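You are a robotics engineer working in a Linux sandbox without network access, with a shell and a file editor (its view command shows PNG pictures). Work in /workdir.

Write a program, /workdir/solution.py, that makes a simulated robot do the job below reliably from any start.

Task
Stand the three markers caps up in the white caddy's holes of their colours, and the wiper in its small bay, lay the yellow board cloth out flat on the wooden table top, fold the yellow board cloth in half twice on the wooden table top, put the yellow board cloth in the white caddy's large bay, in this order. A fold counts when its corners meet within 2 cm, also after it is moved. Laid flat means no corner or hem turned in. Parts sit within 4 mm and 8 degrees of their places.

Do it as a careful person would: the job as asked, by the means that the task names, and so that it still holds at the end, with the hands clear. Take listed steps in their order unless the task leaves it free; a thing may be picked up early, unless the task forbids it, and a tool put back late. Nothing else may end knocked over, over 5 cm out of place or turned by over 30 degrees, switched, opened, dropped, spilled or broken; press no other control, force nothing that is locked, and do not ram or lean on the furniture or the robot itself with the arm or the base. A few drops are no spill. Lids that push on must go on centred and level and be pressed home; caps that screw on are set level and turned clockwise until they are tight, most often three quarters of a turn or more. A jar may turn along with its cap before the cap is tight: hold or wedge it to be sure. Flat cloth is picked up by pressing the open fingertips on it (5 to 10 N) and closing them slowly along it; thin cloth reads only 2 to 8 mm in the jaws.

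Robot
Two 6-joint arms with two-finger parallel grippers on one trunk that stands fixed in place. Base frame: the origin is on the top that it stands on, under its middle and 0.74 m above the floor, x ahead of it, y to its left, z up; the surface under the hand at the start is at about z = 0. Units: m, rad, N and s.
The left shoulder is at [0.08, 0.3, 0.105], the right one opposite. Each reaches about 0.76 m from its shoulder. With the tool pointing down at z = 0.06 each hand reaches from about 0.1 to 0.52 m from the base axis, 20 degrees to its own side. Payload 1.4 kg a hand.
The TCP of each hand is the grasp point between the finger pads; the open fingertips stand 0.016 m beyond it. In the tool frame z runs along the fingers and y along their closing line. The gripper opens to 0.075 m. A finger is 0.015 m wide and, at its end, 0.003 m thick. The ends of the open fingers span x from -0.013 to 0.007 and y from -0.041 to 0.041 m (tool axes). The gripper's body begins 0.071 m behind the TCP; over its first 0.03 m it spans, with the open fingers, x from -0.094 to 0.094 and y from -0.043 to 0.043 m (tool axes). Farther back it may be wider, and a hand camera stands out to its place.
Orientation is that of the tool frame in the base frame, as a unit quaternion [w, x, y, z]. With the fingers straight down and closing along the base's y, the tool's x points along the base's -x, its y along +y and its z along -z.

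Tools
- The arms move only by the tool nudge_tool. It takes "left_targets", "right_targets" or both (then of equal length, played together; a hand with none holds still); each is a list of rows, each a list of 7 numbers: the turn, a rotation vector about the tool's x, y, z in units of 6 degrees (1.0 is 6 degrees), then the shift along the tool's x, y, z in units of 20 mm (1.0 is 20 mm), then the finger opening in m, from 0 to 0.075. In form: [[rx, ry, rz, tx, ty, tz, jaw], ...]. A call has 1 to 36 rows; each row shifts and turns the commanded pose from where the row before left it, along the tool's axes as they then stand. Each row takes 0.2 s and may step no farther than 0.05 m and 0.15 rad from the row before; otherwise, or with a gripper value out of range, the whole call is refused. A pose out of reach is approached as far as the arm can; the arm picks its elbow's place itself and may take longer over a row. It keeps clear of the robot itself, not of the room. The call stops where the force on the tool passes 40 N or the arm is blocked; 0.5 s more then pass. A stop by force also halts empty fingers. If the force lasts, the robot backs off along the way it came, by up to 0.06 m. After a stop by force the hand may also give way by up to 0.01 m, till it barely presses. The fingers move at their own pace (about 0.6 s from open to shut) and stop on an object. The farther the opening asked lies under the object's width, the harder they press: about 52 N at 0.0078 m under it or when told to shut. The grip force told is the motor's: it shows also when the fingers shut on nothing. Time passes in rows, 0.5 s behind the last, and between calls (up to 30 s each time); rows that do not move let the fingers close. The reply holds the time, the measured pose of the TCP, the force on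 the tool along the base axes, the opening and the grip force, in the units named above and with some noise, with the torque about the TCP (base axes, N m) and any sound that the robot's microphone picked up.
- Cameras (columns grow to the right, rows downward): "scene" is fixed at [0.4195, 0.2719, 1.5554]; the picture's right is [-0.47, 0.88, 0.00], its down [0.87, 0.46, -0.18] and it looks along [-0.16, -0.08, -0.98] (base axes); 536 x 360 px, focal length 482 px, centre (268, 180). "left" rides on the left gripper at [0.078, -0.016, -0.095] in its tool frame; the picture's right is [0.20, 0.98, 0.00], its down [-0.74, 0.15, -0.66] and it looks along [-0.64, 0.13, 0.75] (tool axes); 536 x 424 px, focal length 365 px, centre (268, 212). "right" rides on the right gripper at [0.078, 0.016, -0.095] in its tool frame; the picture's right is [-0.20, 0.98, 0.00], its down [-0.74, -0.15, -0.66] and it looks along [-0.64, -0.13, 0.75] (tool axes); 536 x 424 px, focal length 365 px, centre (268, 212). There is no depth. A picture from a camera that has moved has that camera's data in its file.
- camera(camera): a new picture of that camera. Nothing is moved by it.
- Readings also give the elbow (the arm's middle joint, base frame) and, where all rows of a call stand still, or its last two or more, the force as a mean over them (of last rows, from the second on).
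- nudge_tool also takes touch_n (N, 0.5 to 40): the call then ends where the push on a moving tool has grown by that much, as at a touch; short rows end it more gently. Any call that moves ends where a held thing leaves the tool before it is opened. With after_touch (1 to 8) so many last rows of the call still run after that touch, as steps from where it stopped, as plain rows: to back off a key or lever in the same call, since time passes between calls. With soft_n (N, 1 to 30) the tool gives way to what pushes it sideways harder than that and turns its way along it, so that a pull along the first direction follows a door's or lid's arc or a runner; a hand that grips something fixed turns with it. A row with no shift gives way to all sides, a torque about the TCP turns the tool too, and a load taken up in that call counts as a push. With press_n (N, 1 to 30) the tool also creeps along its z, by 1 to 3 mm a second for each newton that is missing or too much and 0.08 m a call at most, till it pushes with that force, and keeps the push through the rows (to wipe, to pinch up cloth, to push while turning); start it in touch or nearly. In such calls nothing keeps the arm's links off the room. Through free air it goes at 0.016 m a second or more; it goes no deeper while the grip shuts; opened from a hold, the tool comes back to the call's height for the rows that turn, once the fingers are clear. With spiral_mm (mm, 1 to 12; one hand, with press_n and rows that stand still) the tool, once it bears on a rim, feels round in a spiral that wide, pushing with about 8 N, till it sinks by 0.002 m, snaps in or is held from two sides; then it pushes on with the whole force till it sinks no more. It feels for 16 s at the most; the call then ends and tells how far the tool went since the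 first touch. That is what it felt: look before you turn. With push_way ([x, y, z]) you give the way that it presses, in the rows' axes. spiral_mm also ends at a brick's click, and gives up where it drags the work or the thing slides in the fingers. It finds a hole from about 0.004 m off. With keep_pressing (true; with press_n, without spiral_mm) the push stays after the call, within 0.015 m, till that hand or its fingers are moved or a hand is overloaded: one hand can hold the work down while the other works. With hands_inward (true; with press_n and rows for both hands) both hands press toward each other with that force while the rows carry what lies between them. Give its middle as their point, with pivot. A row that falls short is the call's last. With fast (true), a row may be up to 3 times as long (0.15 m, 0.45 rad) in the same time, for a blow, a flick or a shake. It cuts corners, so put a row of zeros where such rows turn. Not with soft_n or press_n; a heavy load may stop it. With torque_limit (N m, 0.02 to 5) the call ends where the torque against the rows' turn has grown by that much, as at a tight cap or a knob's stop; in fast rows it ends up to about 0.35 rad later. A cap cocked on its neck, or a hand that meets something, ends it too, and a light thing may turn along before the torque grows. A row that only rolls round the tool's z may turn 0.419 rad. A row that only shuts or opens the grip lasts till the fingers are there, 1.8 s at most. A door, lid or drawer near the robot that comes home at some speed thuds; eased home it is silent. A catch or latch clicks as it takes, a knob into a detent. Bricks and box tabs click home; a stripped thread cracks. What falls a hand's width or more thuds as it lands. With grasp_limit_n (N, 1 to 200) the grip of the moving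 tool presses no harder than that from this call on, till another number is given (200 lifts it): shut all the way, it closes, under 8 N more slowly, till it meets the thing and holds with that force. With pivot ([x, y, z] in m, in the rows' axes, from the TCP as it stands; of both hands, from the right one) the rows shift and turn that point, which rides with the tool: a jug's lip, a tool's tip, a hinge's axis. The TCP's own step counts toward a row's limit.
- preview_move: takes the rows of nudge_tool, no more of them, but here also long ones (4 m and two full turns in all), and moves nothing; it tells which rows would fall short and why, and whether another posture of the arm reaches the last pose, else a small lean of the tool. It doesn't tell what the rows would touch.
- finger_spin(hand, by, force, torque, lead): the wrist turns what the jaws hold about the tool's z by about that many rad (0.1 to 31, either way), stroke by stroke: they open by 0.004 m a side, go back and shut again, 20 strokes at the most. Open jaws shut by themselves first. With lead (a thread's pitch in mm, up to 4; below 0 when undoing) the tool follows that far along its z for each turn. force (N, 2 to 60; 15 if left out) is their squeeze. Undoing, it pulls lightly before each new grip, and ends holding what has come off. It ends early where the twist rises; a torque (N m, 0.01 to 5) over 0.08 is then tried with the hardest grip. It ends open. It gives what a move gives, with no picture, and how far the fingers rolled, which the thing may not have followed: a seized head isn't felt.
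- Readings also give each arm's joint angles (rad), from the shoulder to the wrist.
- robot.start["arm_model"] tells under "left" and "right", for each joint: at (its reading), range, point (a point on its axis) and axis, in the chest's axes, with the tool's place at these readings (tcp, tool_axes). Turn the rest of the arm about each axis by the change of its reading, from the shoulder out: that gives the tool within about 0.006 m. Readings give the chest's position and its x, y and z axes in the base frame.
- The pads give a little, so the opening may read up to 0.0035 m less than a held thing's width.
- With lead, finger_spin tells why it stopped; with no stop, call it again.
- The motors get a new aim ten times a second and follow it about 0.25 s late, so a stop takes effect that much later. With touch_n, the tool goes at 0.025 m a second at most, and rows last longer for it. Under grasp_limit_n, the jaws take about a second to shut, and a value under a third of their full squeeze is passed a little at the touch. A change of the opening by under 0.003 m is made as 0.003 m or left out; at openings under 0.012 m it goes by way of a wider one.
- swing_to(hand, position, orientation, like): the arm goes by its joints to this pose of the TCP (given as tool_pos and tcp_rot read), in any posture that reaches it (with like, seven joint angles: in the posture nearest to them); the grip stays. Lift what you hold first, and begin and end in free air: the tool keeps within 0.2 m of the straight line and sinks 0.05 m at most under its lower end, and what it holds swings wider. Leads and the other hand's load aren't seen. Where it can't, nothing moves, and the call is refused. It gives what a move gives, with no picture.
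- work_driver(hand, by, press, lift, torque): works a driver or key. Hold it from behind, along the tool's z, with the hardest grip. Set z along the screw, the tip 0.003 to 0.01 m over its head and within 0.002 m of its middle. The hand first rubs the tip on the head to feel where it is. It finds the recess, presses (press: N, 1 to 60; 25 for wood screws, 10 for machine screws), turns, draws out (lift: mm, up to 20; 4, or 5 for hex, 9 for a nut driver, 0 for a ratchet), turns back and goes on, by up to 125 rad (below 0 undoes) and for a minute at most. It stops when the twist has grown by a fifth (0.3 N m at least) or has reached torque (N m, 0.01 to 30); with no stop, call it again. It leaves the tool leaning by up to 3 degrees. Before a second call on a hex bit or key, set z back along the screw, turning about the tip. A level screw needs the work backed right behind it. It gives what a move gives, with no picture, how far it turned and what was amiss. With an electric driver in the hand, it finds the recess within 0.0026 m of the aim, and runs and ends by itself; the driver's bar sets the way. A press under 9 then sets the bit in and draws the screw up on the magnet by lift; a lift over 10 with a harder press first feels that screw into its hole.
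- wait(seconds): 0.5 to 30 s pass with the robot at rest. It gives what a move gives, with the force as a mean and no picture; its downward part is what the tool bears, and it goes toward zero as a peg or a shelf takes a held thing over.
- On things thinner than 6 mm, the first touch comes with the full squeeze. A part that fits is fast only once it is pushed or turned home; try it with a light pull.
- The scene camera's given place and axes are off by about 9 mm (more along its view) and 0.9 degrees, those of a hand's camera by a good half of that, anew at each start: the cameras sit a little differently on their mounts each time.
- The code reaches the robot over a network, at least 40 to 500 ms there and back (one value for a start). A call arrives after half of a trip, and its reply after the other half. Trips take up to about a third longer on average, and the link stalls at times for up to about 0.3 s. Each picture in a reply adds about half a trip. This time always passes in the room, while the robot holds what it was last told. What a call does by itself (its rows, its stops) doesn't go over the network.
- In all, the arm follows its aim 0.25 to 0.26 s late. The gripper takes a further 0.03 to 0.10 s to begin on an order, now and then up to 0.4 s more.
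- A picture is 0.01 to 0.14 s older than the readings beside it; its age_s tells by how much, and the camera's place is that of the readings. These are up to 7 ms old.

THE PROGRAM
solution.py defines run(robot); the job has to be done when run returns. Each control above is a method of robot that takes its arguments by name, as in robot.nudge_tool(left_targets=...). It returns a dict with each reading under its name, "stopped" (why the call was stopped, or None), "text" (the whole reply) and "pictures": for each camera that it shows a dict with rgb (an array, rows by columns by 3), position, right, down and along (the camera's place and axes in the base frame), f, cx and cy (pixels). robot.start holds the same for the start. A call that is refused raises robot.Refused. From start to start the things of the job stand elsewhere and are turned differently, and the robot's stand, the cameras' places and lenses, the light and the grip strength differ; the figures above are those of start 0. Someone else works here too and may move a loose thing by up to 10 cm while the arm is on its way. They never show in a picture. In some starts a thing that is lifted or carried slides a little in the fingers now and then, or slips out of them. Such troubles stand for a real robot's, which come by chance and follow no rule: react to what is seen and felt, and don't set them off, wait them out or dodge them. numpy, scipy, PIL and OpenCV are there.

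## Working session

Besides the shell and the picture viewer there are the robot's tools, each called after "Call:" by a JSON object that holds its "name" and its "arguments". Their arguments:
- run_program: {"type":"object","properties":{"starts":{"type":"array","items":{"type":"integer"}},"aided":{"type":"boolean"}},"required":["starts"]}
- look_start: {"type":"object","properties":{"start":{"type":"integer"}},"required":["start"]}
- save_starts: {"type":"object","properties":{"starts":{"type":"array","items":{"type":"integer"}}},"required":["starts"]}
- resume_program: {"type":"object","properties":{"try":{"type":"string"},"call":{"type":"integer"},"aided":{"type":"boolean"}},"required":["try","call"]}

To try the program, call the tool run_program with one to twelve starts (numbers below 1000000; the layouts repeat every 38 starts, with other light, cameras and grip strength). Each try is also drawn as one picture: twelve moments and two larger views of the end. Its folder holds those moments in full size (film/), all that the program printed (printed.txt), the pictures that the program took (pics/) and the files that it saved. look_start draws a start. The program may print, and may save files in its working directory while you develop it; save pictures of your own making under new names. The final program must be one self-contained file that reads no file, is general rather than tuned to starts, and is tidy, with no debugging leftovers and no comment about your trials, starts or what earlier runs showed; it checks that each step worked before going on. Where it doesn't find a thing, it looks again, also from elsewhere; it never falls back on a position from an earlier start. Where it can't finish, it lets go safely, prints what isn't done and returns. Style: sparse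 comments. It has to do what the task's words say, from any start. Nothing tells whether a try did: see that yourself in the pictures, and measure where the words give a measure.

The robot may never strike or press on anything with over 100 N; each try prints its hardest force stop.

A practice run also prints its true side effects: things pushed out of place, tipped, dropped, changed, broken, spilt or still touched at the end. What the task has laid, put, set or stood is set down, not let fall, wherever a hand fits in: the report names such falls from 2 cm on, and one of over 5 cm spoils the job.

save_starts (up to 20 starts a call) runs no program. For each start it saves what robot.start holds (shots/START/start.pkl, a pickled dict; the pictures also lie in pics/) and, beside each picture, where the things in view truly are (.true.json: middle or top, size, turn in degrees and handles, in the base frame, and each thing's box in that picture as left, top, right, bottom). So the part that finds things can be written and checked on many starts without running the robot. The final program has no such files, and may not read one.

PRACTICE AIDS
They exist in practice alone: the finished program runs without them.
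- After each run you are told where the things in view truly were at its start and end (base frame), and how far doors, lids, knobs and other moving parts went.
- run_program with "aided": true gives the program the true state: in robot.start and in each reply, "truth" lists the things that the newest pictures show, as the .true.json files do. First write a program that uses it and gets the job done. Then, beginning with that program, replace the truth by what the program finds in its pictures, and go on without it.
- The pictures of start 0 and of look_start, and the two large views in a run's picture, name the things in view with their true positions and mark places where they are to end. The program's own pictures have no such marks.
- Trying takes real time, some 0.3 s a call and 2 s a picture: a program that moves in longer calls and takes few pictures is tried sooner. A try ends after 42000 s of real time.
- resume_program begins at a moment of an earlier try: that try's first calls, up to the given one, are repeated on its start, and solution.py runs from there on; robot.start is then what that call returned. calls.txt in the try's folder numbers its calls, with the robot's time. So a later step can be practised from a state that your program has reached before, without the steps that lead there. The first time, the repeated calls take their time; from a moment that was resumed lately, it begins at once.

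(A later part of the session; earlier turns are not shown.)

```bash
cd /workdir; cat dev/src/g_parts.py; cat dev/dbg.py dev/dbgc.py dev/exp_s3.py; cat dev/build.sh dev/lg.sh dev/ed.py
```

```text
MARKER_GRIP, MARKER_LEAN, WIPER_LEAN = 0.097, rad(20), rad(14)
FEELING = np.array([(0, 0, 0), (-1.5, 1.5, 0), (0, -2, 0), (-1, 3.5, 0), (1.5, 0.5, 0), (-2.5, -1, 0)]) / 1000
SIDEWAYS = np.array([-0.7, 0.5, 1.5, 1.0, 0.4, 1.3])


def marker_grasp(marker, along=MARKER_GRIP, flip=0.0, lean=MARKER_LEAN):
    return marker @ pointing([along, 0, MARKER_RADIUS], np.pi + flip, lean)


def upright(foot, held, yaw):
    """The tool pose, pointing along yaw, that stands the held marker on this spot."""
    axes = pointing(foot, yaw + np.pi, MARKER_LEAN - np.pi / 2)[:3, :3]
    tilt = np.cross(axes @ held[:3, 0], UP)
    axes = rot(unit(tilt) * np.arcsin(np.linalg.norm(tilt))) @ axes
    return frame(foot - axes @ held[:3, 3], axes)


def wiper_grasp(wiper):
    return wiper @ pointing([-0.01, 0, 0.031], 0.0, WIPER_LEAN)


def above(pose, *heights):
    return [shifted(pose, height * UP) for height in heights]


class Parts:
    """Puts the markers and the wiper into the caddy with the left hand."""

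    def __init__(self, bench):
        self.bench, self.body, self.arm = bench, bench.body, bench.left
        self.taken_at, self.aims = None, cycle(FEELING)

    def lower(self, goal, force=6):
        """Goes to the goal unless something is in the way; tells how far above it the tool stopped."""
        self.body.go(self.arm, goal, speed=0.04, touch_n=force)
        return self.arm.position[2] - goal[2, 3]

    def take(self, grasp, width):
        self.body.settle(self.arm, shifted(grasp, 0.02 * UP), 0.002, 2)
        if self.lower(grasp) > 0.006:
            raise Setback("something is in the way")
        self.body.grip({self.arm: 0.0})
        self.taken_at = self.arm.pose
        if abs(self.arm.width - width) > 0.0045:
            raise Setback("the grip missed")

    def release(self, jaw):
        self.body.grip({self.arm: min(jaw, JAW_OPEN)})
        self.arm.load, self.taken_at = np.zeros((0, 3)), None

    def put_back(self):
        """Sets whatever is still held down where it came from."""
        arm = self.arm
        if self.taken_at is not None and arm.width > 0.008:
            with suppress(Setback):
                if distance(arm.position, self.taken_at[:3, 3]) > 0.02:
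                    self.body.travel({arm: shifted(self.taken_at, 0.05 * UP)})
                    self.lower(self.taken_at)
        self.release(max(arm.width + 0.018, 0.036))

    def repeat(self, name, move, is_done):
        for _ in range(10):
            try:
                move()
                if is_done():
                    return
            except Setback:
                self.put_back()
            self.bench.views = []
            self.bench.look()
        raise Failed(f"the {name} could not be put in its place")

    def find_marker(self, colour):
        bench = self.bench
        marker = bench.search(f"{colour} marker", lambda view: rough_marker(view, colour, bench.caddy), [colour])
        self.arm.jaw = JAW_OPEN
        view = bench.look_over(self.arm, apply(marker, [MARKER_LENGTH / 2, 0, 0]))
        return lying(partial(rough_marker, view, colour, bench.caddy), partial(fit_marker, view, colour))

    def take_marker(self, colour, marker, *how):
        """Returns the marker's pose in the hand."""
        arm = self.arm
        arm.jaw = 0.036
        self.body.go(arm, *above(marker_grasp(marker, *how), 0.07, 0.028))
        fit = fit_marker(self.bench.look(arm), colour, marker, NEARBY)
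        if fit.share < 0.55:
            raise Setback("the marker has moved")
        self.take(marker_grasp(fit.pose, *how), 2 * MARKER_RADIUS)
        held = inverse(arm.pose) @ fit.pose
        axis = unit(held[:3, 0] * [1, 0, 1])
        arm.load = held[None, :3, 3]
        return frame(held[:3, 3] * [1, 0, 1], np.c_[axis, [0, 1, 0], np.cross(axis, [0, 1, 0])])

    def free_places(self):
        """Poses on the bare table in which a marker is easy to take, the roomiest first."""
        self.bench.look()
        room = np.float32(ndimage.distance_transform_edt(top_view(self.bench.views[:2], ["wood"], 0.0)[0] > 0.5) * TABLE.step)
        axis = np.outer(np.linspace(0, MARKER_LENGTH, 8), [1, 0, 0])
        places = [flat_frame(*(self.arm.base + reach * heading(angle) + MARKER_GRIP * heading(angle + turn))[:2], angle + turn + np.pi, MARKER_RADIUS)
                  for turn in rad([0, 35, -35, 75, -75]) for angle in rad(np.arange(20, -61, -10)) for reach in (0.25, 0.29)]
        return sorted(places, key=lambda place: -min(sample(room, TABLE.to_cells(apply(place, axis))).min(), 0.04))

    def move_marker(self, colour, marker):
        """Lays a marker that lies awkwardly down again where it is easy to take."""
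        arm, places = self.arm, self.free_places()
        for lean, along, flip in product(rad([0, 15, -15, 30]), (0.067, 0.04, 0.1, 0.02), (0, np.pi)):
            if self.body.allows(arm, above(marker_grasp(marker, along, flip, lean), 0.07, 0.0)):
                goals = (marker_grasp(place, along, flip, lean) for place in places)
                goal = next((goal for goal in goals if arm.solve(shifted(goal, 0.05 * UP), margin=0.1) is not None), None)
                if goal is not None:
                    self.take_marker(colour, marker, along, flip, lean)
                    self.taken_at = goal
                    self.put_back()
                    self.bench.look_over(arm, goal[:3, 3])
                    return
        raise Setback("the marker cannot be reached")

    def pick_marker(self, colour):
        marker = self.find_marker(colour)
        if not self.body.allows(self.arm, above(marker_grasp(marker), 0.07, 0.0)):
            self.move_marker(colour, marker)
            marker = self.find_marker(colour)
        return self.take_marker(colour, marker)

    def hole_approach(self, hole, held):
        """The way to point, and the joint readings over the hole, that leave the wrist the most room."""
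        arm, options = self.arm, []
        square = bearing(self.bench.caddy[:3, 0])
        seed = SIDEWAYS + np.eye(6)[0] * bearing(hole - arm.base) * arm.axes[0, 2]
        for turn in rad(np.arange(-24, 49, 4)):
            ends = [arm.solve(upright(at_height(hole, z), held, square + turn), seed) for z in (0.11, 0.0, BLOCK_TOP + 0.025)]
            if all(joints is not None for joints in ends):
                room = min(np.minimum(ends - arm.limits[:, 0], arm.limits[:, 1] - ends).min(), 0.4)
                options.append((room - 0.4 * abs(turn), square + turn, ends[-1]))
        if not options:
            raise Setback("a hole is out of reach")
        return max(options, key=lambda option: option[0])[1:]

    def insert_marker(self, colour, held):
        bench, arm = self.bench, self.arm
        hole = HOLES[bench.hole_colours.index(colour)]
        yaw, joints = self.hole_approach(apply(bench.caddy, hole), held)
        self.body.travel({arm: joints})
        for _ in range(8):
            view = bench.look(arm)
            fit, caddy = held_marker(view, colour, held), bench.caddy_in(view)
            if arm.width < 0.012 or caddy is None:
                break
            held, mouth = fit.pose, apply(caddy, hole)
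            arm.load = held[None, :3, 3]
            goal = upright(mouth + UP * 0.007, held, yaw)
            if self.body.miss(arm, goal) > 0.0017 or abs(arm.position[2] - goal[2, 3]) > 0.005:
                self.body.settle(arm, goal)
            elif self.lower(shifted(goal, -UP * (BLOCK_TOP + 0.005)), 5) > 0.012:
                self.body.go(arm, shifted(goal, UP * 0.008), speed=0.06)
            else:
                self.release(0.046)
                self.body.posts.append(at_height(mouth, MARKER_LENGTH + BAY_FLOOR))
                self.body.go(arm, shifted(arm.pose, UP * 0.07))
                return
        raise Setback("the marker did not go in")

    def caddy_views(self, point):
        """Views of a point of the caddy: from where the hand is, then from two places before it."""
        yield self.bench.look(self.arm)
        self.arm.jaw = JAW_OPEN
        for turn in (0.0, -0.5):
            way = bearing(apply(self.bench.caddy, point) - self.arm.base) + turn
            yield self.bench.look_over(self.arm, apply(self.bench.caddy, point) - 0.13 * heading(way), way)

    def marker_stands(self, colour):
        foot = at_height(HOLES[self.bench.hole_colours.index(colour)], BAY_FLOOR)
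        for view in self.caddy_views(foot):
            guess = self.bench.caddy @ frame(foot, rot([0, -np.pi / 2, 0]))
            fit = fit_marker(view, colour, guess, [0, 0.05, 0.05, 0.003, 0.005, 0.005])
            if fit.count >= 20 and sample(view.likeness(colour), view.camera.project(apply(fit.pose, [[CAP_MIDDLE, 0, 0]]))) > 0.5:
                return True
        return False

    def stand_marker(self, colour):
        self.repeat(f"{colour} marker", lambda: self.insert_marker(colour, self.pick_marker(colour)), lambda: self.marker_stands(colour))

    def pick_wiper(self):
        """Returns the wiper's pose in the hand."""
        bench, arm = self.bench, self.arm
        wiper = bench.search("wiper", rough_wiper, ["orange"])
        arm.jaw = JAW_OPEN
        out = bearing(wiper[:3, 3] - arm.base)
        view = bench.look_over(arm, wiper[:3, 3], out + wrap(bearing(wiper[:3, 0]) - out, np.pi))
        wiper = lying(partial(rough_wiper, view), partial(fit_wiper, view))
        wiper = wiper @ flat_frame(0, 0, np.pi * (wiper[:3, 0] @ heading(out) < 0))
        arm.jaw = 0.057
        self.body.go(arm, shifted(wiper_grasp(wiper), 0.03 * UP))
        fit = fit_wiper(bench.look(arm), wiper, NEARBY)
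        if fit.share < 0.55:
            raise Setback("the wiper has moved")
        self.take(wiper_grasp(fit.pose), 2 * WIPER_HALF[1] - 0.002)
        held = inverse(arm.pose) @ fit.pose
        arm.load = apply(held, [[-WIPER_HALF[0], 0, 0], [WIPER_HALF[0], 0, 0]])
        return frame(held[:3, 3] * [1, 0, 1], pointing(UP, 0, WIPER_LEAN)[:3, :3].T)

    def seat_wiper(self, held):
        bench, arm, caddy = self.bench, self.arm, self.bench.caddy
        out = bearing(apply(caddy, SMALL_BAY) - arm.base) - bearing(caddy[:3, 0])
        seat, aim = flat_frame(*SMALL_BAY[:2], np.sign(wrap(out)) * np.pi / 2, BAY_FLOOR), next(self.aims)

        def over(height, aside=0.0):
            return caddy @ shifted(seat, aim + [aside, 0, height]) @ inverse(held)

        self.body.go(arm, arm.within_reach(shifted(arm.pose, 0.06 * UP), arm.joints), arm.within_reach(over(0.05, 0.06)))
        self.body.go(arm, over(0.032, 0.006), speed=0.1)
        for attempt in range(16):
            view = bench.look(arm)
            if arm.width < 0.03:
                break
            held = fit_wiper(view, held, [0.01, 0.08, 0.01, 0.008, 0.002, 0.004], view.tool_camera).pose
            seen = bench.caddy_in(view)
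            caddy = caddy if seen is None else seen
            goal = over(0.017)
            if self.body.miss(arm, goal) > (0.0016, 0.0026)[attempt % 3 == 2] or abs(arm.position[2] - goal[2, 3]) > 0.005:
                self.body.settle(arm, goal, 0.0013, 2)
            elif self.lower(over(-0.003)) > 0.008:
                aim = next(self.aims)
                self.body.go(arm, over(0.025), speed=0.06)
            else:
                self.release(arm.width + 0.009)
                self.press_home(over(WIPER_TOP - apply(inverse(held), FINGERTIP)[2]))
                self.body.go(arm, arm.within_reach(over(0.04, 0.05)))
                return
        raise Setback("the wiper did not go in")

    def press_home(self, touch):
        """Feels for the wiper's back with the fingertips, and rubs it to and fro if it stands proud."""
        arm = self.arm
        self.body.go(arm, shifted(touch, 0.016 * UP), speed=0.05)
        self.body.grip({arm: 0.024})
        if self.lower(shifted(touch, -0.002 * UP), 5) > 0.006:
            self.body.play({arm: [arm.read_pose @ frame([0, 0.005 * k, 0], np.eye(3)) for k in (1, 2, 1, 0, -1, -2, -1, 0)]}, press_n=4)
        is_proud = arm.position[2] - touch[2, 3] > 0.004
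        self.body.go(arm, shifted(arm.pose, 0.03 * UP), speed=0.08)
        if is_proud:
            raise Setback("the wiper stands proud")

    def wiper_sits(self):
        for view in self.caddy_views(SMALL_BAY):
            caddy = self.bench.caddy_in(view)
            if caddy is not None:
                seat = caddy @ flat_frame(*SMALL_BAY[:2], np.pi / 2, BAY_FLOOR)
                fit = fit_wiper(view, seat, [0.05, 0.05, 0.05, 0.004, 0.004, 0.004])
                if fit.count >= 20 and distance(fit.pose[:3, 3], seat[:3, 3]) < 0.007:
                    return True
        return False

    def stow_wiper(self):
        self.repeat("wiper", lambda: self.seat_wiper(self.pick_wiper()), self.wiper_sits)


import pickle, traceback, time
np.set_printoptions(linewidth=200, suppress=True, precision=4)
LOG = open('log.txt', 'w'); COUNT = dict(call=0, pic=0)
def log(*a): print(*a, file=LOG, flush=True)
_call = Body.call
def call(self, tool, **k):
    r = _call(self, tool, **k); COUNT['call'] += 1
    if tool == 'camera':
        COUNT['pic'] += 1; self.truth = r.get('truth'); log(COUNT['call'], 'camera', k['camera'])
    else:
        arms = [a for a in (self.left, self.right) if a.side + '_targets' in k]
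        log(COUNT['call'], 't%.1f' % r['clock'], *[f"{a.side[0]}{len(k[a.side+'_targets'])} {(a.position*1000).round(1)} w{a.width*1000:.1f} g{r[a.side+'_grasp_force']:.0f} f{r[a.side+'_wrist_force'][2]:.0f} roll{np.degrees(a.pose[2,1]):.1f}" for a in arms], {n: v for n, v in k.items() if 'targets' not in n} or '', (r['stopped'] or '')[:70], '|'.join(l for l in r['text'].splitlines() if 'sound' in l or 'short' in l))
    return r
Body.call = call
_look = Bench.look
VIEWS = []
def look(self, arm=None):
    v = _look(self, arm); v.n = COUNT['call']; v.fits = []
    VIEWS.append(dict(n=v.n, picture=v.picture, side=arm and arm.side, reply={k: x for k, x in self.body.reply.items() if k != 'pictures'}, camera=v.camera.pose, mount=arm and arm.mount, offsets=arm and arm.offsets, truth=self.body.truth, fits=v.fits, cast=self.casts['scene' if arm is None else arm.side]))
    return v
Bench.look = look
QUIET = []
def quiet(f):
    def g(view, *a, **k):
        QUIET.append(1); r = f(view, *a, **k); QUIET.pop()
        if not QUIET: note(view, r)
        return r
    return g
def note(v, f):
    v.fits.append((f.model.__name__, f.camera.pose, f.pose, f.share))
    log('   fit', v.n, f.model.__name__, '%.2f' % f.share, f.count, (f.pose[:3, 3] * 1000).round(1), np.degrees(rotvec(f.pose[:3, :3])).round(1))
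fit_caddy, held_marker = quiet(fit_caddy), quiet(held_marker)
_fit = Fit.__init__
def fit_init(self, sights, model, guess, spread, stages, pivot=None):
    _fit(self, sights, model, guess, spread, stages, pivot)
    v, c = sights[0]; self.model, self.camera = model, c
    if model is not ring_edges and hasattr(v, 'fits') and not QUIET:
        note(v, self)
Fit.__init__ = fit_init
_solve = Calibration.solve
def cal_solve(self):
    m = _solve(self); log('   cal', m.round(1), [np.degrees(a.offsets[:6]).round(1).tolist() for a in self.arms], (self.caddy[:3, 3] * 1000).round(1), len(self.tips)); return m
Calibration.solve = cal_solve
_miss = Body.miss
def miss(self, arm, goal):
    m = _miss(self, arm, goal); log('   miss %.1f dz %.1f' % (m * 1000, (arm.position[2] - goal[2, 3]) * 1000)); return m
Body.miss = miss
def save_state(bench, name='state.pkl'):
    robot, views = bench.body.robot, bench.views
    bench.body.robot = None; bench.views = []
    pickle.dump(dict(call=COUNT['call'], casts=bench.casts, caddy=bench.caddy, colours=bench.hole_colours, posts=bench.body.posts, arms={a.side: vars(a) for a in (bench.left, bench.right)}), open(name, 'wb'))
    bench.body.robot, bench.views = robot, views
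def guarded(f):
    def run(robot):
        try: f(robot)
        except Exception: print(traceback.format_exc()[-900:]); log(traceback.format_exc())
        pickle.dump(VIEWS, open('views.pkl', 'wb'))
    return run
def restore(robot, run, name='state.pkl'):
    S = pickle.load(open(f'/workdir/runs/{run}/{name}', 'rb')); now = robot.start
    first = pickle.load(open(f'/workdir/runs/{run}/start.pkl', 'rb')); pickle.dump(first, open('start.pkl', 'wb'))
    class Old: start = first
    bench = Bench(Old); bench.body.robot = robot
    for a in (bench.left, bench.right): vars(a).update(S['arms'][a.side]); a.offsets = np.r_[a.offsets, 0, 0, 0][:9]
    bench.casts, bench.caddy, bench.hole_colours, bench.body.posts = S['casts'], S['caddy'], S['colours'], S['posts']
    bench.body.call('wait', seconds=0.5); COUNT['call'] = S['call']; COUNT['call'] += 1
    return bench
def restore3(robot):
    bench = restore(robot, '011_start3'); c = pickle.load(open('/workdir/dev/cal3.pkl', 'rb'))
    for a, (o, m) in zip((bench.left, bench.right), c): a.offsets, a.mount = np.r_[o, 0, 0, 0], m
    bench.caddy = c[2]; bench.body.posts = [at_height(p, 0.139) for p in apply(c[2], HOLES)]
    bench.casts['right'] = pickle.load(open('/workdir/runs/013_start3/views.pkl', 'rb'))[0]['cast']
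    return bench
def T(bench, tag=''):
    t = [t for t in bench.body.truth or [] if 'cloth' in t['name']]
    log('  TRUTH', tag, t and [(np.array(t[0]['own_corners']) * 1000).astype(int).tolist(), t[0]['lies_open'], t[0]['top_z']])

def S(bench, tag=''):
    v = bench.look(); T(bench, tag); return v
def desc(c):
    return None if c is None else ((c.tip * 1000).astype(int)[:2], 'in', int(np.degrees(bearing(c.inward))), c.is_square)
def again(robot, run, name='state.pkl'):
    return restore(robot, run, name)
def variant():
    import fcntl
    with open('/workdir/dev/queue.txt', 'r+') as f:
        fcntl.flock(f, fcntl.LOCK_EX); lines = f.read().splitlines(); f.seek(0); f.truncate(); f.write('\n'.join(lines[1:]))
    log('VARIANT', lines[0], time.strftime('%H:%M:%S')); return eval('dict(%s)' % lines[0])
def mm(x): return (np.array(x) * 1000).round().astype(int).tolist()
def spy(cls, name, before=None, after=None):
    f = getattr(cls, name)
    def g(self, *a, **k):
        if before: before(self, *a, **k)
        try: r = f(self, *a, **k)
        except Failed as e:
            if not hasattr(e, 'told'): e.told = 1; log('  !!', name, e)
            raise
        if after: after(self, r, *a, **k)
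        return r
    setattr(cls, name, g)
def stage(name):
    def before(self, *a, **k):
        log('==', name, 'call', COUNT['call'], time.strftime('%H:%M:%S'))
        save_state(self.bench, 'state%d.pkl' % COUNT['call'])
        pickle.dump((name, getattr(self, 'spot', 0), getattr(self, 'table_edge', 0), [(type(x).__name__, vars(x)) if hasattr(x, '__dict__') else (None, x) for x in a if name != 'lay']), open('stage%d.pkl' % COUNT['call'], 'wb'))
    return before
for _n in ('unfurl', 'spread', 'lay', 'fold_once', 'fold_again', 'stow', 'set_down'): spy(Cloth, _n, stage(_n))
spy(Cloth, 'find_spot', None, lambda s, r: log('  spot', mm(s.spot), s.table_edge))
spy(Cloth, 'fold_over')
spy(Outline, 'left_behind', None, lambda s, r, *a: (T(BENCH[0], 'halfway'), log('  left behind %.1f cm2' % (r * 1e4))))
spy(Outline, 'apex', None, lambda s, r, *a: log('  apex', r is not None and (r[:2] * 1000).round(1)))
def told_quad(s, q, *a): log('  quad %.2f' % q.share, mm(q.corners[:, :2]), mm(q.lengths), 'dents', mm(q.dents), 'blunts', mm(q.blunts), np.degrees(q.skews).astype(int))
spy(Outline, 'quad', None, told_quad)
spy(Hands, 'measure', None, lambda s, o, *a: (T(s.bench, 'measured'), log('  share %.2f' % o.share)))
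spy(Hands, 'find_tip', None, lambda s, c, *a: (T(s.bench, 'tip'), log('  tip', desc(c))))
spy(Outline, 'edge', None, lambda s, p, near, *a: log('  sight', mm(near), p is not None and mm(p - near)))
_hanging_tip = hanging_tip
def hanging_tip(view, line):
    r = _hanging_tip(view, line); log('  hanging', mm(line), r and (mm(r[0]), mm(r[1]))); return r
spy(Hands, 'close_on', lambda s, arm, tip, yaws: (T(s.bench, 'hang'), log('  close_on', mm(tip), int(np.degrees(yaws[0])))), lambda s, r, arm, *a: log('  closed_on', int(np.degrees(r)), mm(arm.width)))
spy(Hands, 'hover', None, lambda s, r, *a: T(s.bench, 'hover'))
spy(Hands, 'catch', None, lambda s, r, arm, *a: (s.bench.look(arm), T(s.bench, 'caught')))
spy(Hands, 'pinch', None, lambda s, r, grasps, *a, **k: ([s.bench.look(arm) for arm in grasps], T(s.bench, 'closed'), log('  pressed', [mm(g.point) for g in grasps.values()])) if PEEK else None)
spy(Hands, 'carry', None, lambda s, r, routes, *a: S(s.bench, 'high') if PEEK and max(tips_of(arm)[2] for arm in routes) > 0.25 else None); spy(Cloth, 'fold_again')
PEEK = True
for _n in ('pick_marker', 'move_marker', 'press_home', 'insert_marker', 'pick_wiper', 'seat_wiper', 'put_back'): spy(Parts, _n, stage(_n))
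for _n in ('marker_stands', 'wiper_sits'): spy(Parts, _n, None, lambda s, r, *a: log('  check', r))
spy(Bench, 'survey'); spy(Bench, 'search'); spy(Cloth, 'put_away', stage('put_away'))
BENCH = []
_init = Bench.__init__
def bench_init(self, robot):
    _init(self, robot); BENCH[:] = [self]
    if robot.start['clock'] < 0.01: pickle.dump(robot.start, open('start.pkl', 'wb'))
Bench.__init__ = bench_init
def resume(robot, run, call):
    bench = restore(robot, run, 'state%d.pkl' % call); name, spot, edge, a = pickle.load(open(f'/workdir/runs/{run}/stage{call}.pkl', 'rb'))
    cloth = Cloth(bench); cloth.spot, cloth.table_edge = spot, edge
    def thaw(kind, x):
        if kind is None: return x
        o = object.__new__(globals()[kind]); vars(o).update(x); return o
    return cloth, [thaw(*x) for x in a]
import random, os
random.seed(os.urandom(8))
c = random.choice
def variant(cls, name, **options):
    f = getattr(cls, name)
    def g(self, *a):
        new = {k: c(v) for k, v in options.items()}; V.update(new); log('VARIANT', name, new)
        return f(self, *a)
    setattr(cls, name, g)
PRESSED = {}
_grip = Body.grip
def grip(self, jaws, rows=1, **o):
    r = _grip(self, jaws, rows, **o)
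    if 'press_n' in o and min(jaws.values()) > 0: PRESSED.update({a: (a.pose, a.width) for a in jaws})
    return r
Body.grip = grip
_pinch = Hands.pinch
def pinch(self, grasps, poses, follow):
    edges = {a: g.point for a, g in grasps.items()}
    _pinch(self, grasps, poses, follow)
    for a, g in grasps.items():
        P, w = PRESSED[a]; y = P[:3, 1] * np.sign(P[:3, 1] @ g.inward); tips = apply(P, FINGER_END)
        log('SCOOP', dict(kind=KIND[0], arm=a.side[0], n=COUNT['call'], depth=mm(g.jaw - g.gap), gap=mm(g.gap), tilt=round(float(np.degrees(g.tilt)), 1), press=V['press'], slow=V['slow'], follow=follow,
            io=round(float(g.inward @ unit(g.point - a.base)), 2), lean=int(np.degrees(np.arcsin(abs(P[2, 0])))), true_tilt=round(float(np.degrees(np.arcsin(y[2]))), 1),
            true_gap=round(float((edges[a] - tips) @ g.inward + w / 2) * 1000, 1), z=round(float(tips[2]) * 1000, 1), w=round(a.width * 1000, 1), held=bool(holds_cloth(a))))
Hands.pinch = pinch
KIND = ['job']
_play = Body.play
def play(self, paths, openings=None, **o):
    t = self.reply['clock']; r = _play(self, paths, openings, **o)
    if 'press_n' in o and self.reply['clock'] - t > 3.5: log('SLOWTEXT', self.reply['text'][:330].replace('\n', ' / '))
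    return r
Body.play = play
def trials(cloth, kind, quad, places, rounds, z, **options):
    hands, L, R = cloth.hands, cloth.left, cloth.right; KIND[0] = kind; fails = {L: 0, R: 0}; log('== trials', kind, 'call', COUNT['call'], time.strftime('%H:%M:%S'))
    for _ in range(rounds):
        V.update(press=c([5, 12]), slow=c([0, 5])); grasps = {}
        for arm, sign in ((L, 1), (R, -1)):
            if places[arm]:
                side, inset = places[arm][0]
                how = dict(yaw=bearing(sign * quad.along[2]), lean=HEM_LEAN) if side == 2 else {}
                if side == 2: how['yaw'] = bearing(-sign * LEFT + 0.0 * AHEAD)
                grasps[arm] = Grasp(quad.on_side(side, inset), quad.inward[side], c(options['depth']), c(options['gap']), rad(c(options['tilt'])), **how)
        if not grasps: break
        try:
            poses = hands.hover(grasps, z); hands.pinch(grasps, poses, 0)
            held = [a for a in grasps if holds_cloth(a)]
            if held and kind == 'two':
                hands.carry({a: [(grasps[a].point + 0.045 * grasps[a].inward + 0.045 * UP, yaw_of(a), tilt_of(a))] for a in held}, 0.12)
                for a in held: log('PEEK', a.side[0], hands.look(a).n)
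                T(cloth.bench, 'peek')
            if held:
                hands.carry({a: [(grasps[a].point + 0.013 * grasps[a].inward + 0.008 * UP, yaw_of(a), tilt_of(a))] for a in held}, 0.1)
                hands.let_go(list(grasps), 0.04)
                for a in held: log('AFTER', a.side[0], hands.look(a).n)
                T(cloth.bench, 'after')
            for a in grasps:
                fails[a] = 0 if a in held else fails[a] + 1
                if fails[a] % 3 == 0: places[a].pop(0)
        except Setback as e:
            log('  trial setback', e); hands.let_go([L, R])
            for a in grasps: places[a].pop(0)
    KIND[0] = 'job'; V.update(press=6, slow=0)
DONE = set()
_quad = Outline.quad
_measure = Hands.measure
def measure(self, *a):
    if self.body.reply['clock'] > CAP: raise Failed('time')
    V.update(press=c([5, 12]), slow=c([0, 5]))
    o = _measure(self, *a); q = _quad(o, AHEAD); cloth = CLOTH[0]; L, R = self.left, self.right
    if 'one' not in DONE and q.share > 0.75 and abs(q.lengths[2] - CLOTH_SIDE) < 0.03:
        DONE.add('one')
        trials(cloth, 'one', q, {L: [(3, .19), (3, .135), (3, .08), (2, -.105), (2, -.045)], R: [(1, -.135), (1, -.08), (2, .045), (2, .105)]}, ROUNDS[0], 0.002,
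               depth=[.016, .02, .024, .028, .034], gap=[.004, .008], tilt=[1.5, 2.5, 3.5, 5, 6.5])
        return _measure(self, *a)
    if 'two' not in DONE and a[1] == 0.004 and q.measures(CLOTH_SIDE / 2, CLOTH_SIDE, 0.035, 0.03):
        DONE.add('two')
        trials(cloth, 'two', q, {L: [(3, .06), (2, -.06), (2, -.115)], R: [(1, -.06), (2, .115), (2, .05), (1, -.1)]}, ROUNDS[1], 0.004,
               depth=[.02, .024, .028], gap=[.005, .009], tilt=[4, 5.5, 7, 9])
        return _measure(self, *a)
    return o
Hands.measure = measure
CLOTH = []; CAP = 700; ROUNDS = [8, 4]
spy(Cloth, 'put_away', lambda s, *a: CLOTH.append(s))
Cloth.is_flat = lambda s, q: q.measures(CLOTH_SIDE, CLOTH_SIDE, 0.03, 0.022) and q.share > 0.9
variant(Cloth, 'fold_once', sweep=[0, 0.012, 0.02], depth1=[0.015, 0.02])
variant(Cloth, 'fold_again', sweep=[0, 0.02, 0.035], depth2=[0.024, 0.028], gap2=[0.006], tilt2=[5.5, 7], inset2=[0.09])
V['peek'] = lambda s, grasps: ([s.bench.look(arm) for arm in grasps], T(s.bench, 'lifted'))
run = guarded(run)
#!/bin/bash
cd /workdir
cat dev/src/*.py > dev/lib.py
if [ -n "$1" ]; then cat dev/lib.py "${@/#/dev/}" > solution.py; else cp dev/lib.py solution.py; fi
python3 -m py_compile solution.py
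#!/bin/bash
# lg.sh [run] [grep -v pattern]: short log
cd /workdir; date; R=${1:-$(ls runs | tail -1)}; R=$(ls runs | grep "^$R" | head -1); echo $R
grep -v "camera${2:+\|$2}" runs/$R/log.txt | sed 's/{.press_n.*}/press/; s/\.[0-9]\]/]/g; s/\. / /g; s/  */ /g; s/, /,/g' | cut -c1-${W:-170}
def path(p): return '/workdir/dev/' + (p if p.endswith('.py') else 'src/' + p + '.py')
def sub(p,a,b):
    p=path(p); s=open(p).read(); assert s.count(a)==1,(p,a,s.count(a)); open(p,'w').write(s.replace(a,b))
def between(p,a,b,new):
    p=path(p); s=open(p).read(); assert s.count(a)==1,(p,a,s.count(a)); i=s.index(a); j=s.index(b,i) if b else len(s); open(p,'w').write(s[:i]+new+s[j:])
```

```bash
cd /workdir; cp -r dev/src dev/old/src_1120; cat dev/t56.py | head -50; cat dev/dry.py | head -60; cat dev/dry2.py
```

```text
import sys,glob,re; sys.path.insert(0,'dev'); from show import *
ims=[]
for s in (46,47,49,53):
    run=f'058_start{s}'; Vs=load(run); L=open(f'runs/{run}/log.txt').read().splitlines(); last={}
    for i,l in enumerate(L):
        if l.startswith('SCOOP'): d=eval(l[6:]); last[d['arm']]=d
        if l.startswith('PEEK'):
            _,a,n=l.split(); v=mkview(run,Vs[int(n)]); A=v.arm; P=A.correction(v.joints)@v.read_pose
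            y=unit(at_height(P[:3,1],0)); tips=apply(P,FINGER_END); c=np.array([.41,.13,0]); y=y*np.sign(y@(c-at_height(tips,0)))
            edge=at_height(tips,0)-0.045*y; yel,rg=top_view([v],['yellow'],0.002)
            d=(TABLE.x-edge[0])*y[0]+(TABLE.y-edge[1])*y[1]; al=(TABLE.x-edge[0])*y[1]-(TABLE.y-edge[1])*y[0]
            prof=[yel[(abs(d-k/1000)<.003)&(abs(al)<.03)&(rg<2)].mean() for k in (-10,-3,4,11,18,25,32)]
            print(s,a,n,last[a]['w'],np.round(prof,1)); ims.append(draw(Vs[int(n)],0.5))
tile(ims,width=1620)
# kinematic dry run helpers
import sys,pickle; sys.path.insert(0,'dev'); from lib import *
np.set_printoptions(linewidth=200, suppress=True, precision=3)
class Fake:
    def __init__(s): s.start=pickle.load(open('/workdir/runs/011_start3/start.pkl','rb'))
def bench0():
    b=Bench(Fake()); body=b.body
    def play(paths, openings=None, **o):
        for a,path in paths.items():
            for P in path:
                q=a.solve(P,a.joints,margin=-0.05)
                if q is None: print('   no IK',a.side,P[:3,3]); continue
                a.joints=q
            a.read_pose=a.forward(a.joints)
        print('  rows',len(path),{a.side:(tips_of(a),np.degrees(a.joints).round(0)) for a in paths})
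    body.play=play
    return b
import sys,pickle; sys.path.insert(0,'dev'); import lib; from lib import *
np.set_printoptions(linewidth=200, suppress=True, precision=3)
OUT=Outline
class Fake:
    def __init__(s): s.start=pickle.load(open('/workdir/runs/011_start3/start.pkl','rb'))
b=Bench(Fake()); body=b.body; L,R=b.left,b.right
def gap(): return np.linalg.norm(L.skeleton(L.joints)[:,None]-R.skeleton(R.joints),axis=2).min()
def selfgap(a):
    P=a.forward(a.joints); pts=apply(P,[[0.1,0,-0.11],[0.08,0,-0.07],[0,0,-0.07],[-0.05,0,-0.07]]); sk=a.skeleton(a.joints)[:14]; sk=np.r_[sk,[a.base+0.02*UP]]
    return np.linalg.norm(pts[:,None]-sk,axis=2).min()
def play(paths, openings=None, **o):
    g=9; sg=9
    for k in range(len(next(iter(paths.values())))):
        for a,path in paths.items():
            q=a.solve(path[k],a.joints,margin=-0.05)
            if q is None: print('   no IK',a.side,path[k][:3,3]); continue
            a.joints=q; sg=min(sg,selfgap(a))
        g=min(g,gap())
    for a in paths:
        a.read_pose=a.forward(a.joints); a.width=.002
        if openings is not None: a.jaw*=openings[-1]
    print('  rows',k+1,'gap %.3f self %.3f'%(g,sg),*[(a.side[0],(tips_of(a)*1000).astype(int).tolist(),np.degrees(a.joints).astype(int).tolist(),int(np.degrees(np.linalg.norm(tilt_of(a))))) for a in paths])
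body.play=play
Hands.look=lambda s,a=None:None
class O:
    def __init__(s,*a): pass
    def edge(s,p,*a): return p
    def left_behind(s,*a): return 0
    def apex(s,*a): return None
lib.Outline=O
class Vw:
    def __init__(s): s.camera=Camera(R.pose@R.mount,dict(f=365,cx=268,cy=212))
Hands.look=lambda s,a=None:Vw()
Bench.look=lambda s,a=None:None; Bench.caddy_in=lambda s,v:None
TIPZ=0.2; FLAP=0
def fake_tip(view,line):
    t=at_height(tips_of(L),TIPZ)+[0.01,0.01,0]; e=view.camera.position; print('   tip px',view.camera.project(t),'eye',e); 
    if t[2]<e[2]: t[2]=e[2]-.003
    return t,0.03*abs(np.sin(bearing(t-e)-FLAP))+.004
lib.hanging_tip=fake_tip; L.squeeze=R.squeeze=20
P=lambda *a:np.array(a,float)
def poly(c):
    o=OUT.__new__(OUT); c=np.array(c); o.points=np.concatenate([np.linspace(a,b,int(distance(a,b)/.002),endpoint=False) for a,b in zip(c,np.roll(c,-1,0))])
    o.share=cv2.contourArea(np.float32(c[:,:2]))/CLOTH_SIDE**2; o.found=True; o.seen=np.ones(len(o.points),bool); return o
if __name__=='__main__':
    c=Cloth(b); c.spot=P(.333,.122,0); c.table_edge=.5; b.caddy=flat_frame(.303,.665,0); H=c.hands
    body.park(L,R); H.look_at({L:P(.42,.2,0),R:P(.3,-.06,0)})
    body.posts=[at_height(p,.139) for p in apply(b.caddy,HOLES)]
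    def ft(arm,way,near):
        H.look_at({arm:near}); return Corner(near,[(near,heading(rad(211))),(near,heading(rad(121)))])
    H.find_tip=ft
    print('unfurl'); c.unfurl(poly([P(.315,.405,0),P(.2,.53,0),P(.08,.46,0),P(.19,.33,0)][::-1]),AHEAD)
    for TIPZ,FLAP in ((0.15,rad(0)),(.15,rad(110)),(0.3,rad(0)),(0.34,rad(110))):
        body.park(L,R); L.jaw=0; H.carry({L:[(c.spot+[.025,0,.56],-.5,UPRIGHT)]}); print('catch',TIPZ); H.catch(R,tips_of(L)); print('yaw',np.degrees(yaw_of(R)))
        reach=heading(rad(80))*.12; middles=[(.43,.19,.34),(.57,.18,.32)]
        H.carry({L:[(m+reach,0.0,UPRIGHT) for m in middles],R:[(m-reach,rad(80),toward(heading(1.2),rad(25))) for m in middles]},.2); print('set_down'); c.set_down()
    print('measure'); H.look_around(square_at(c.spot-.03*AHEAD,.23,.26)); o=poly(square_at(c.spot)[::-1]); q=o.quad(AHEAD)
    print('relay'); c.spread(o,q,0)
    print('fold1'); c.fold_once(q); print('measure'); H.look_around(list(q.corners[2:]-.08*AHEAD),-.1); s=poly(square_at(c.spot+AHEAD*.074,.148)).quad(AHEAD); print('fold2'); c.fold_again(s)
    print('stow'); c.stow(poly(square_at(c.spot+AHEAD*.074-LEFT*.074,.148,.148)).quad(AHEAD))
```

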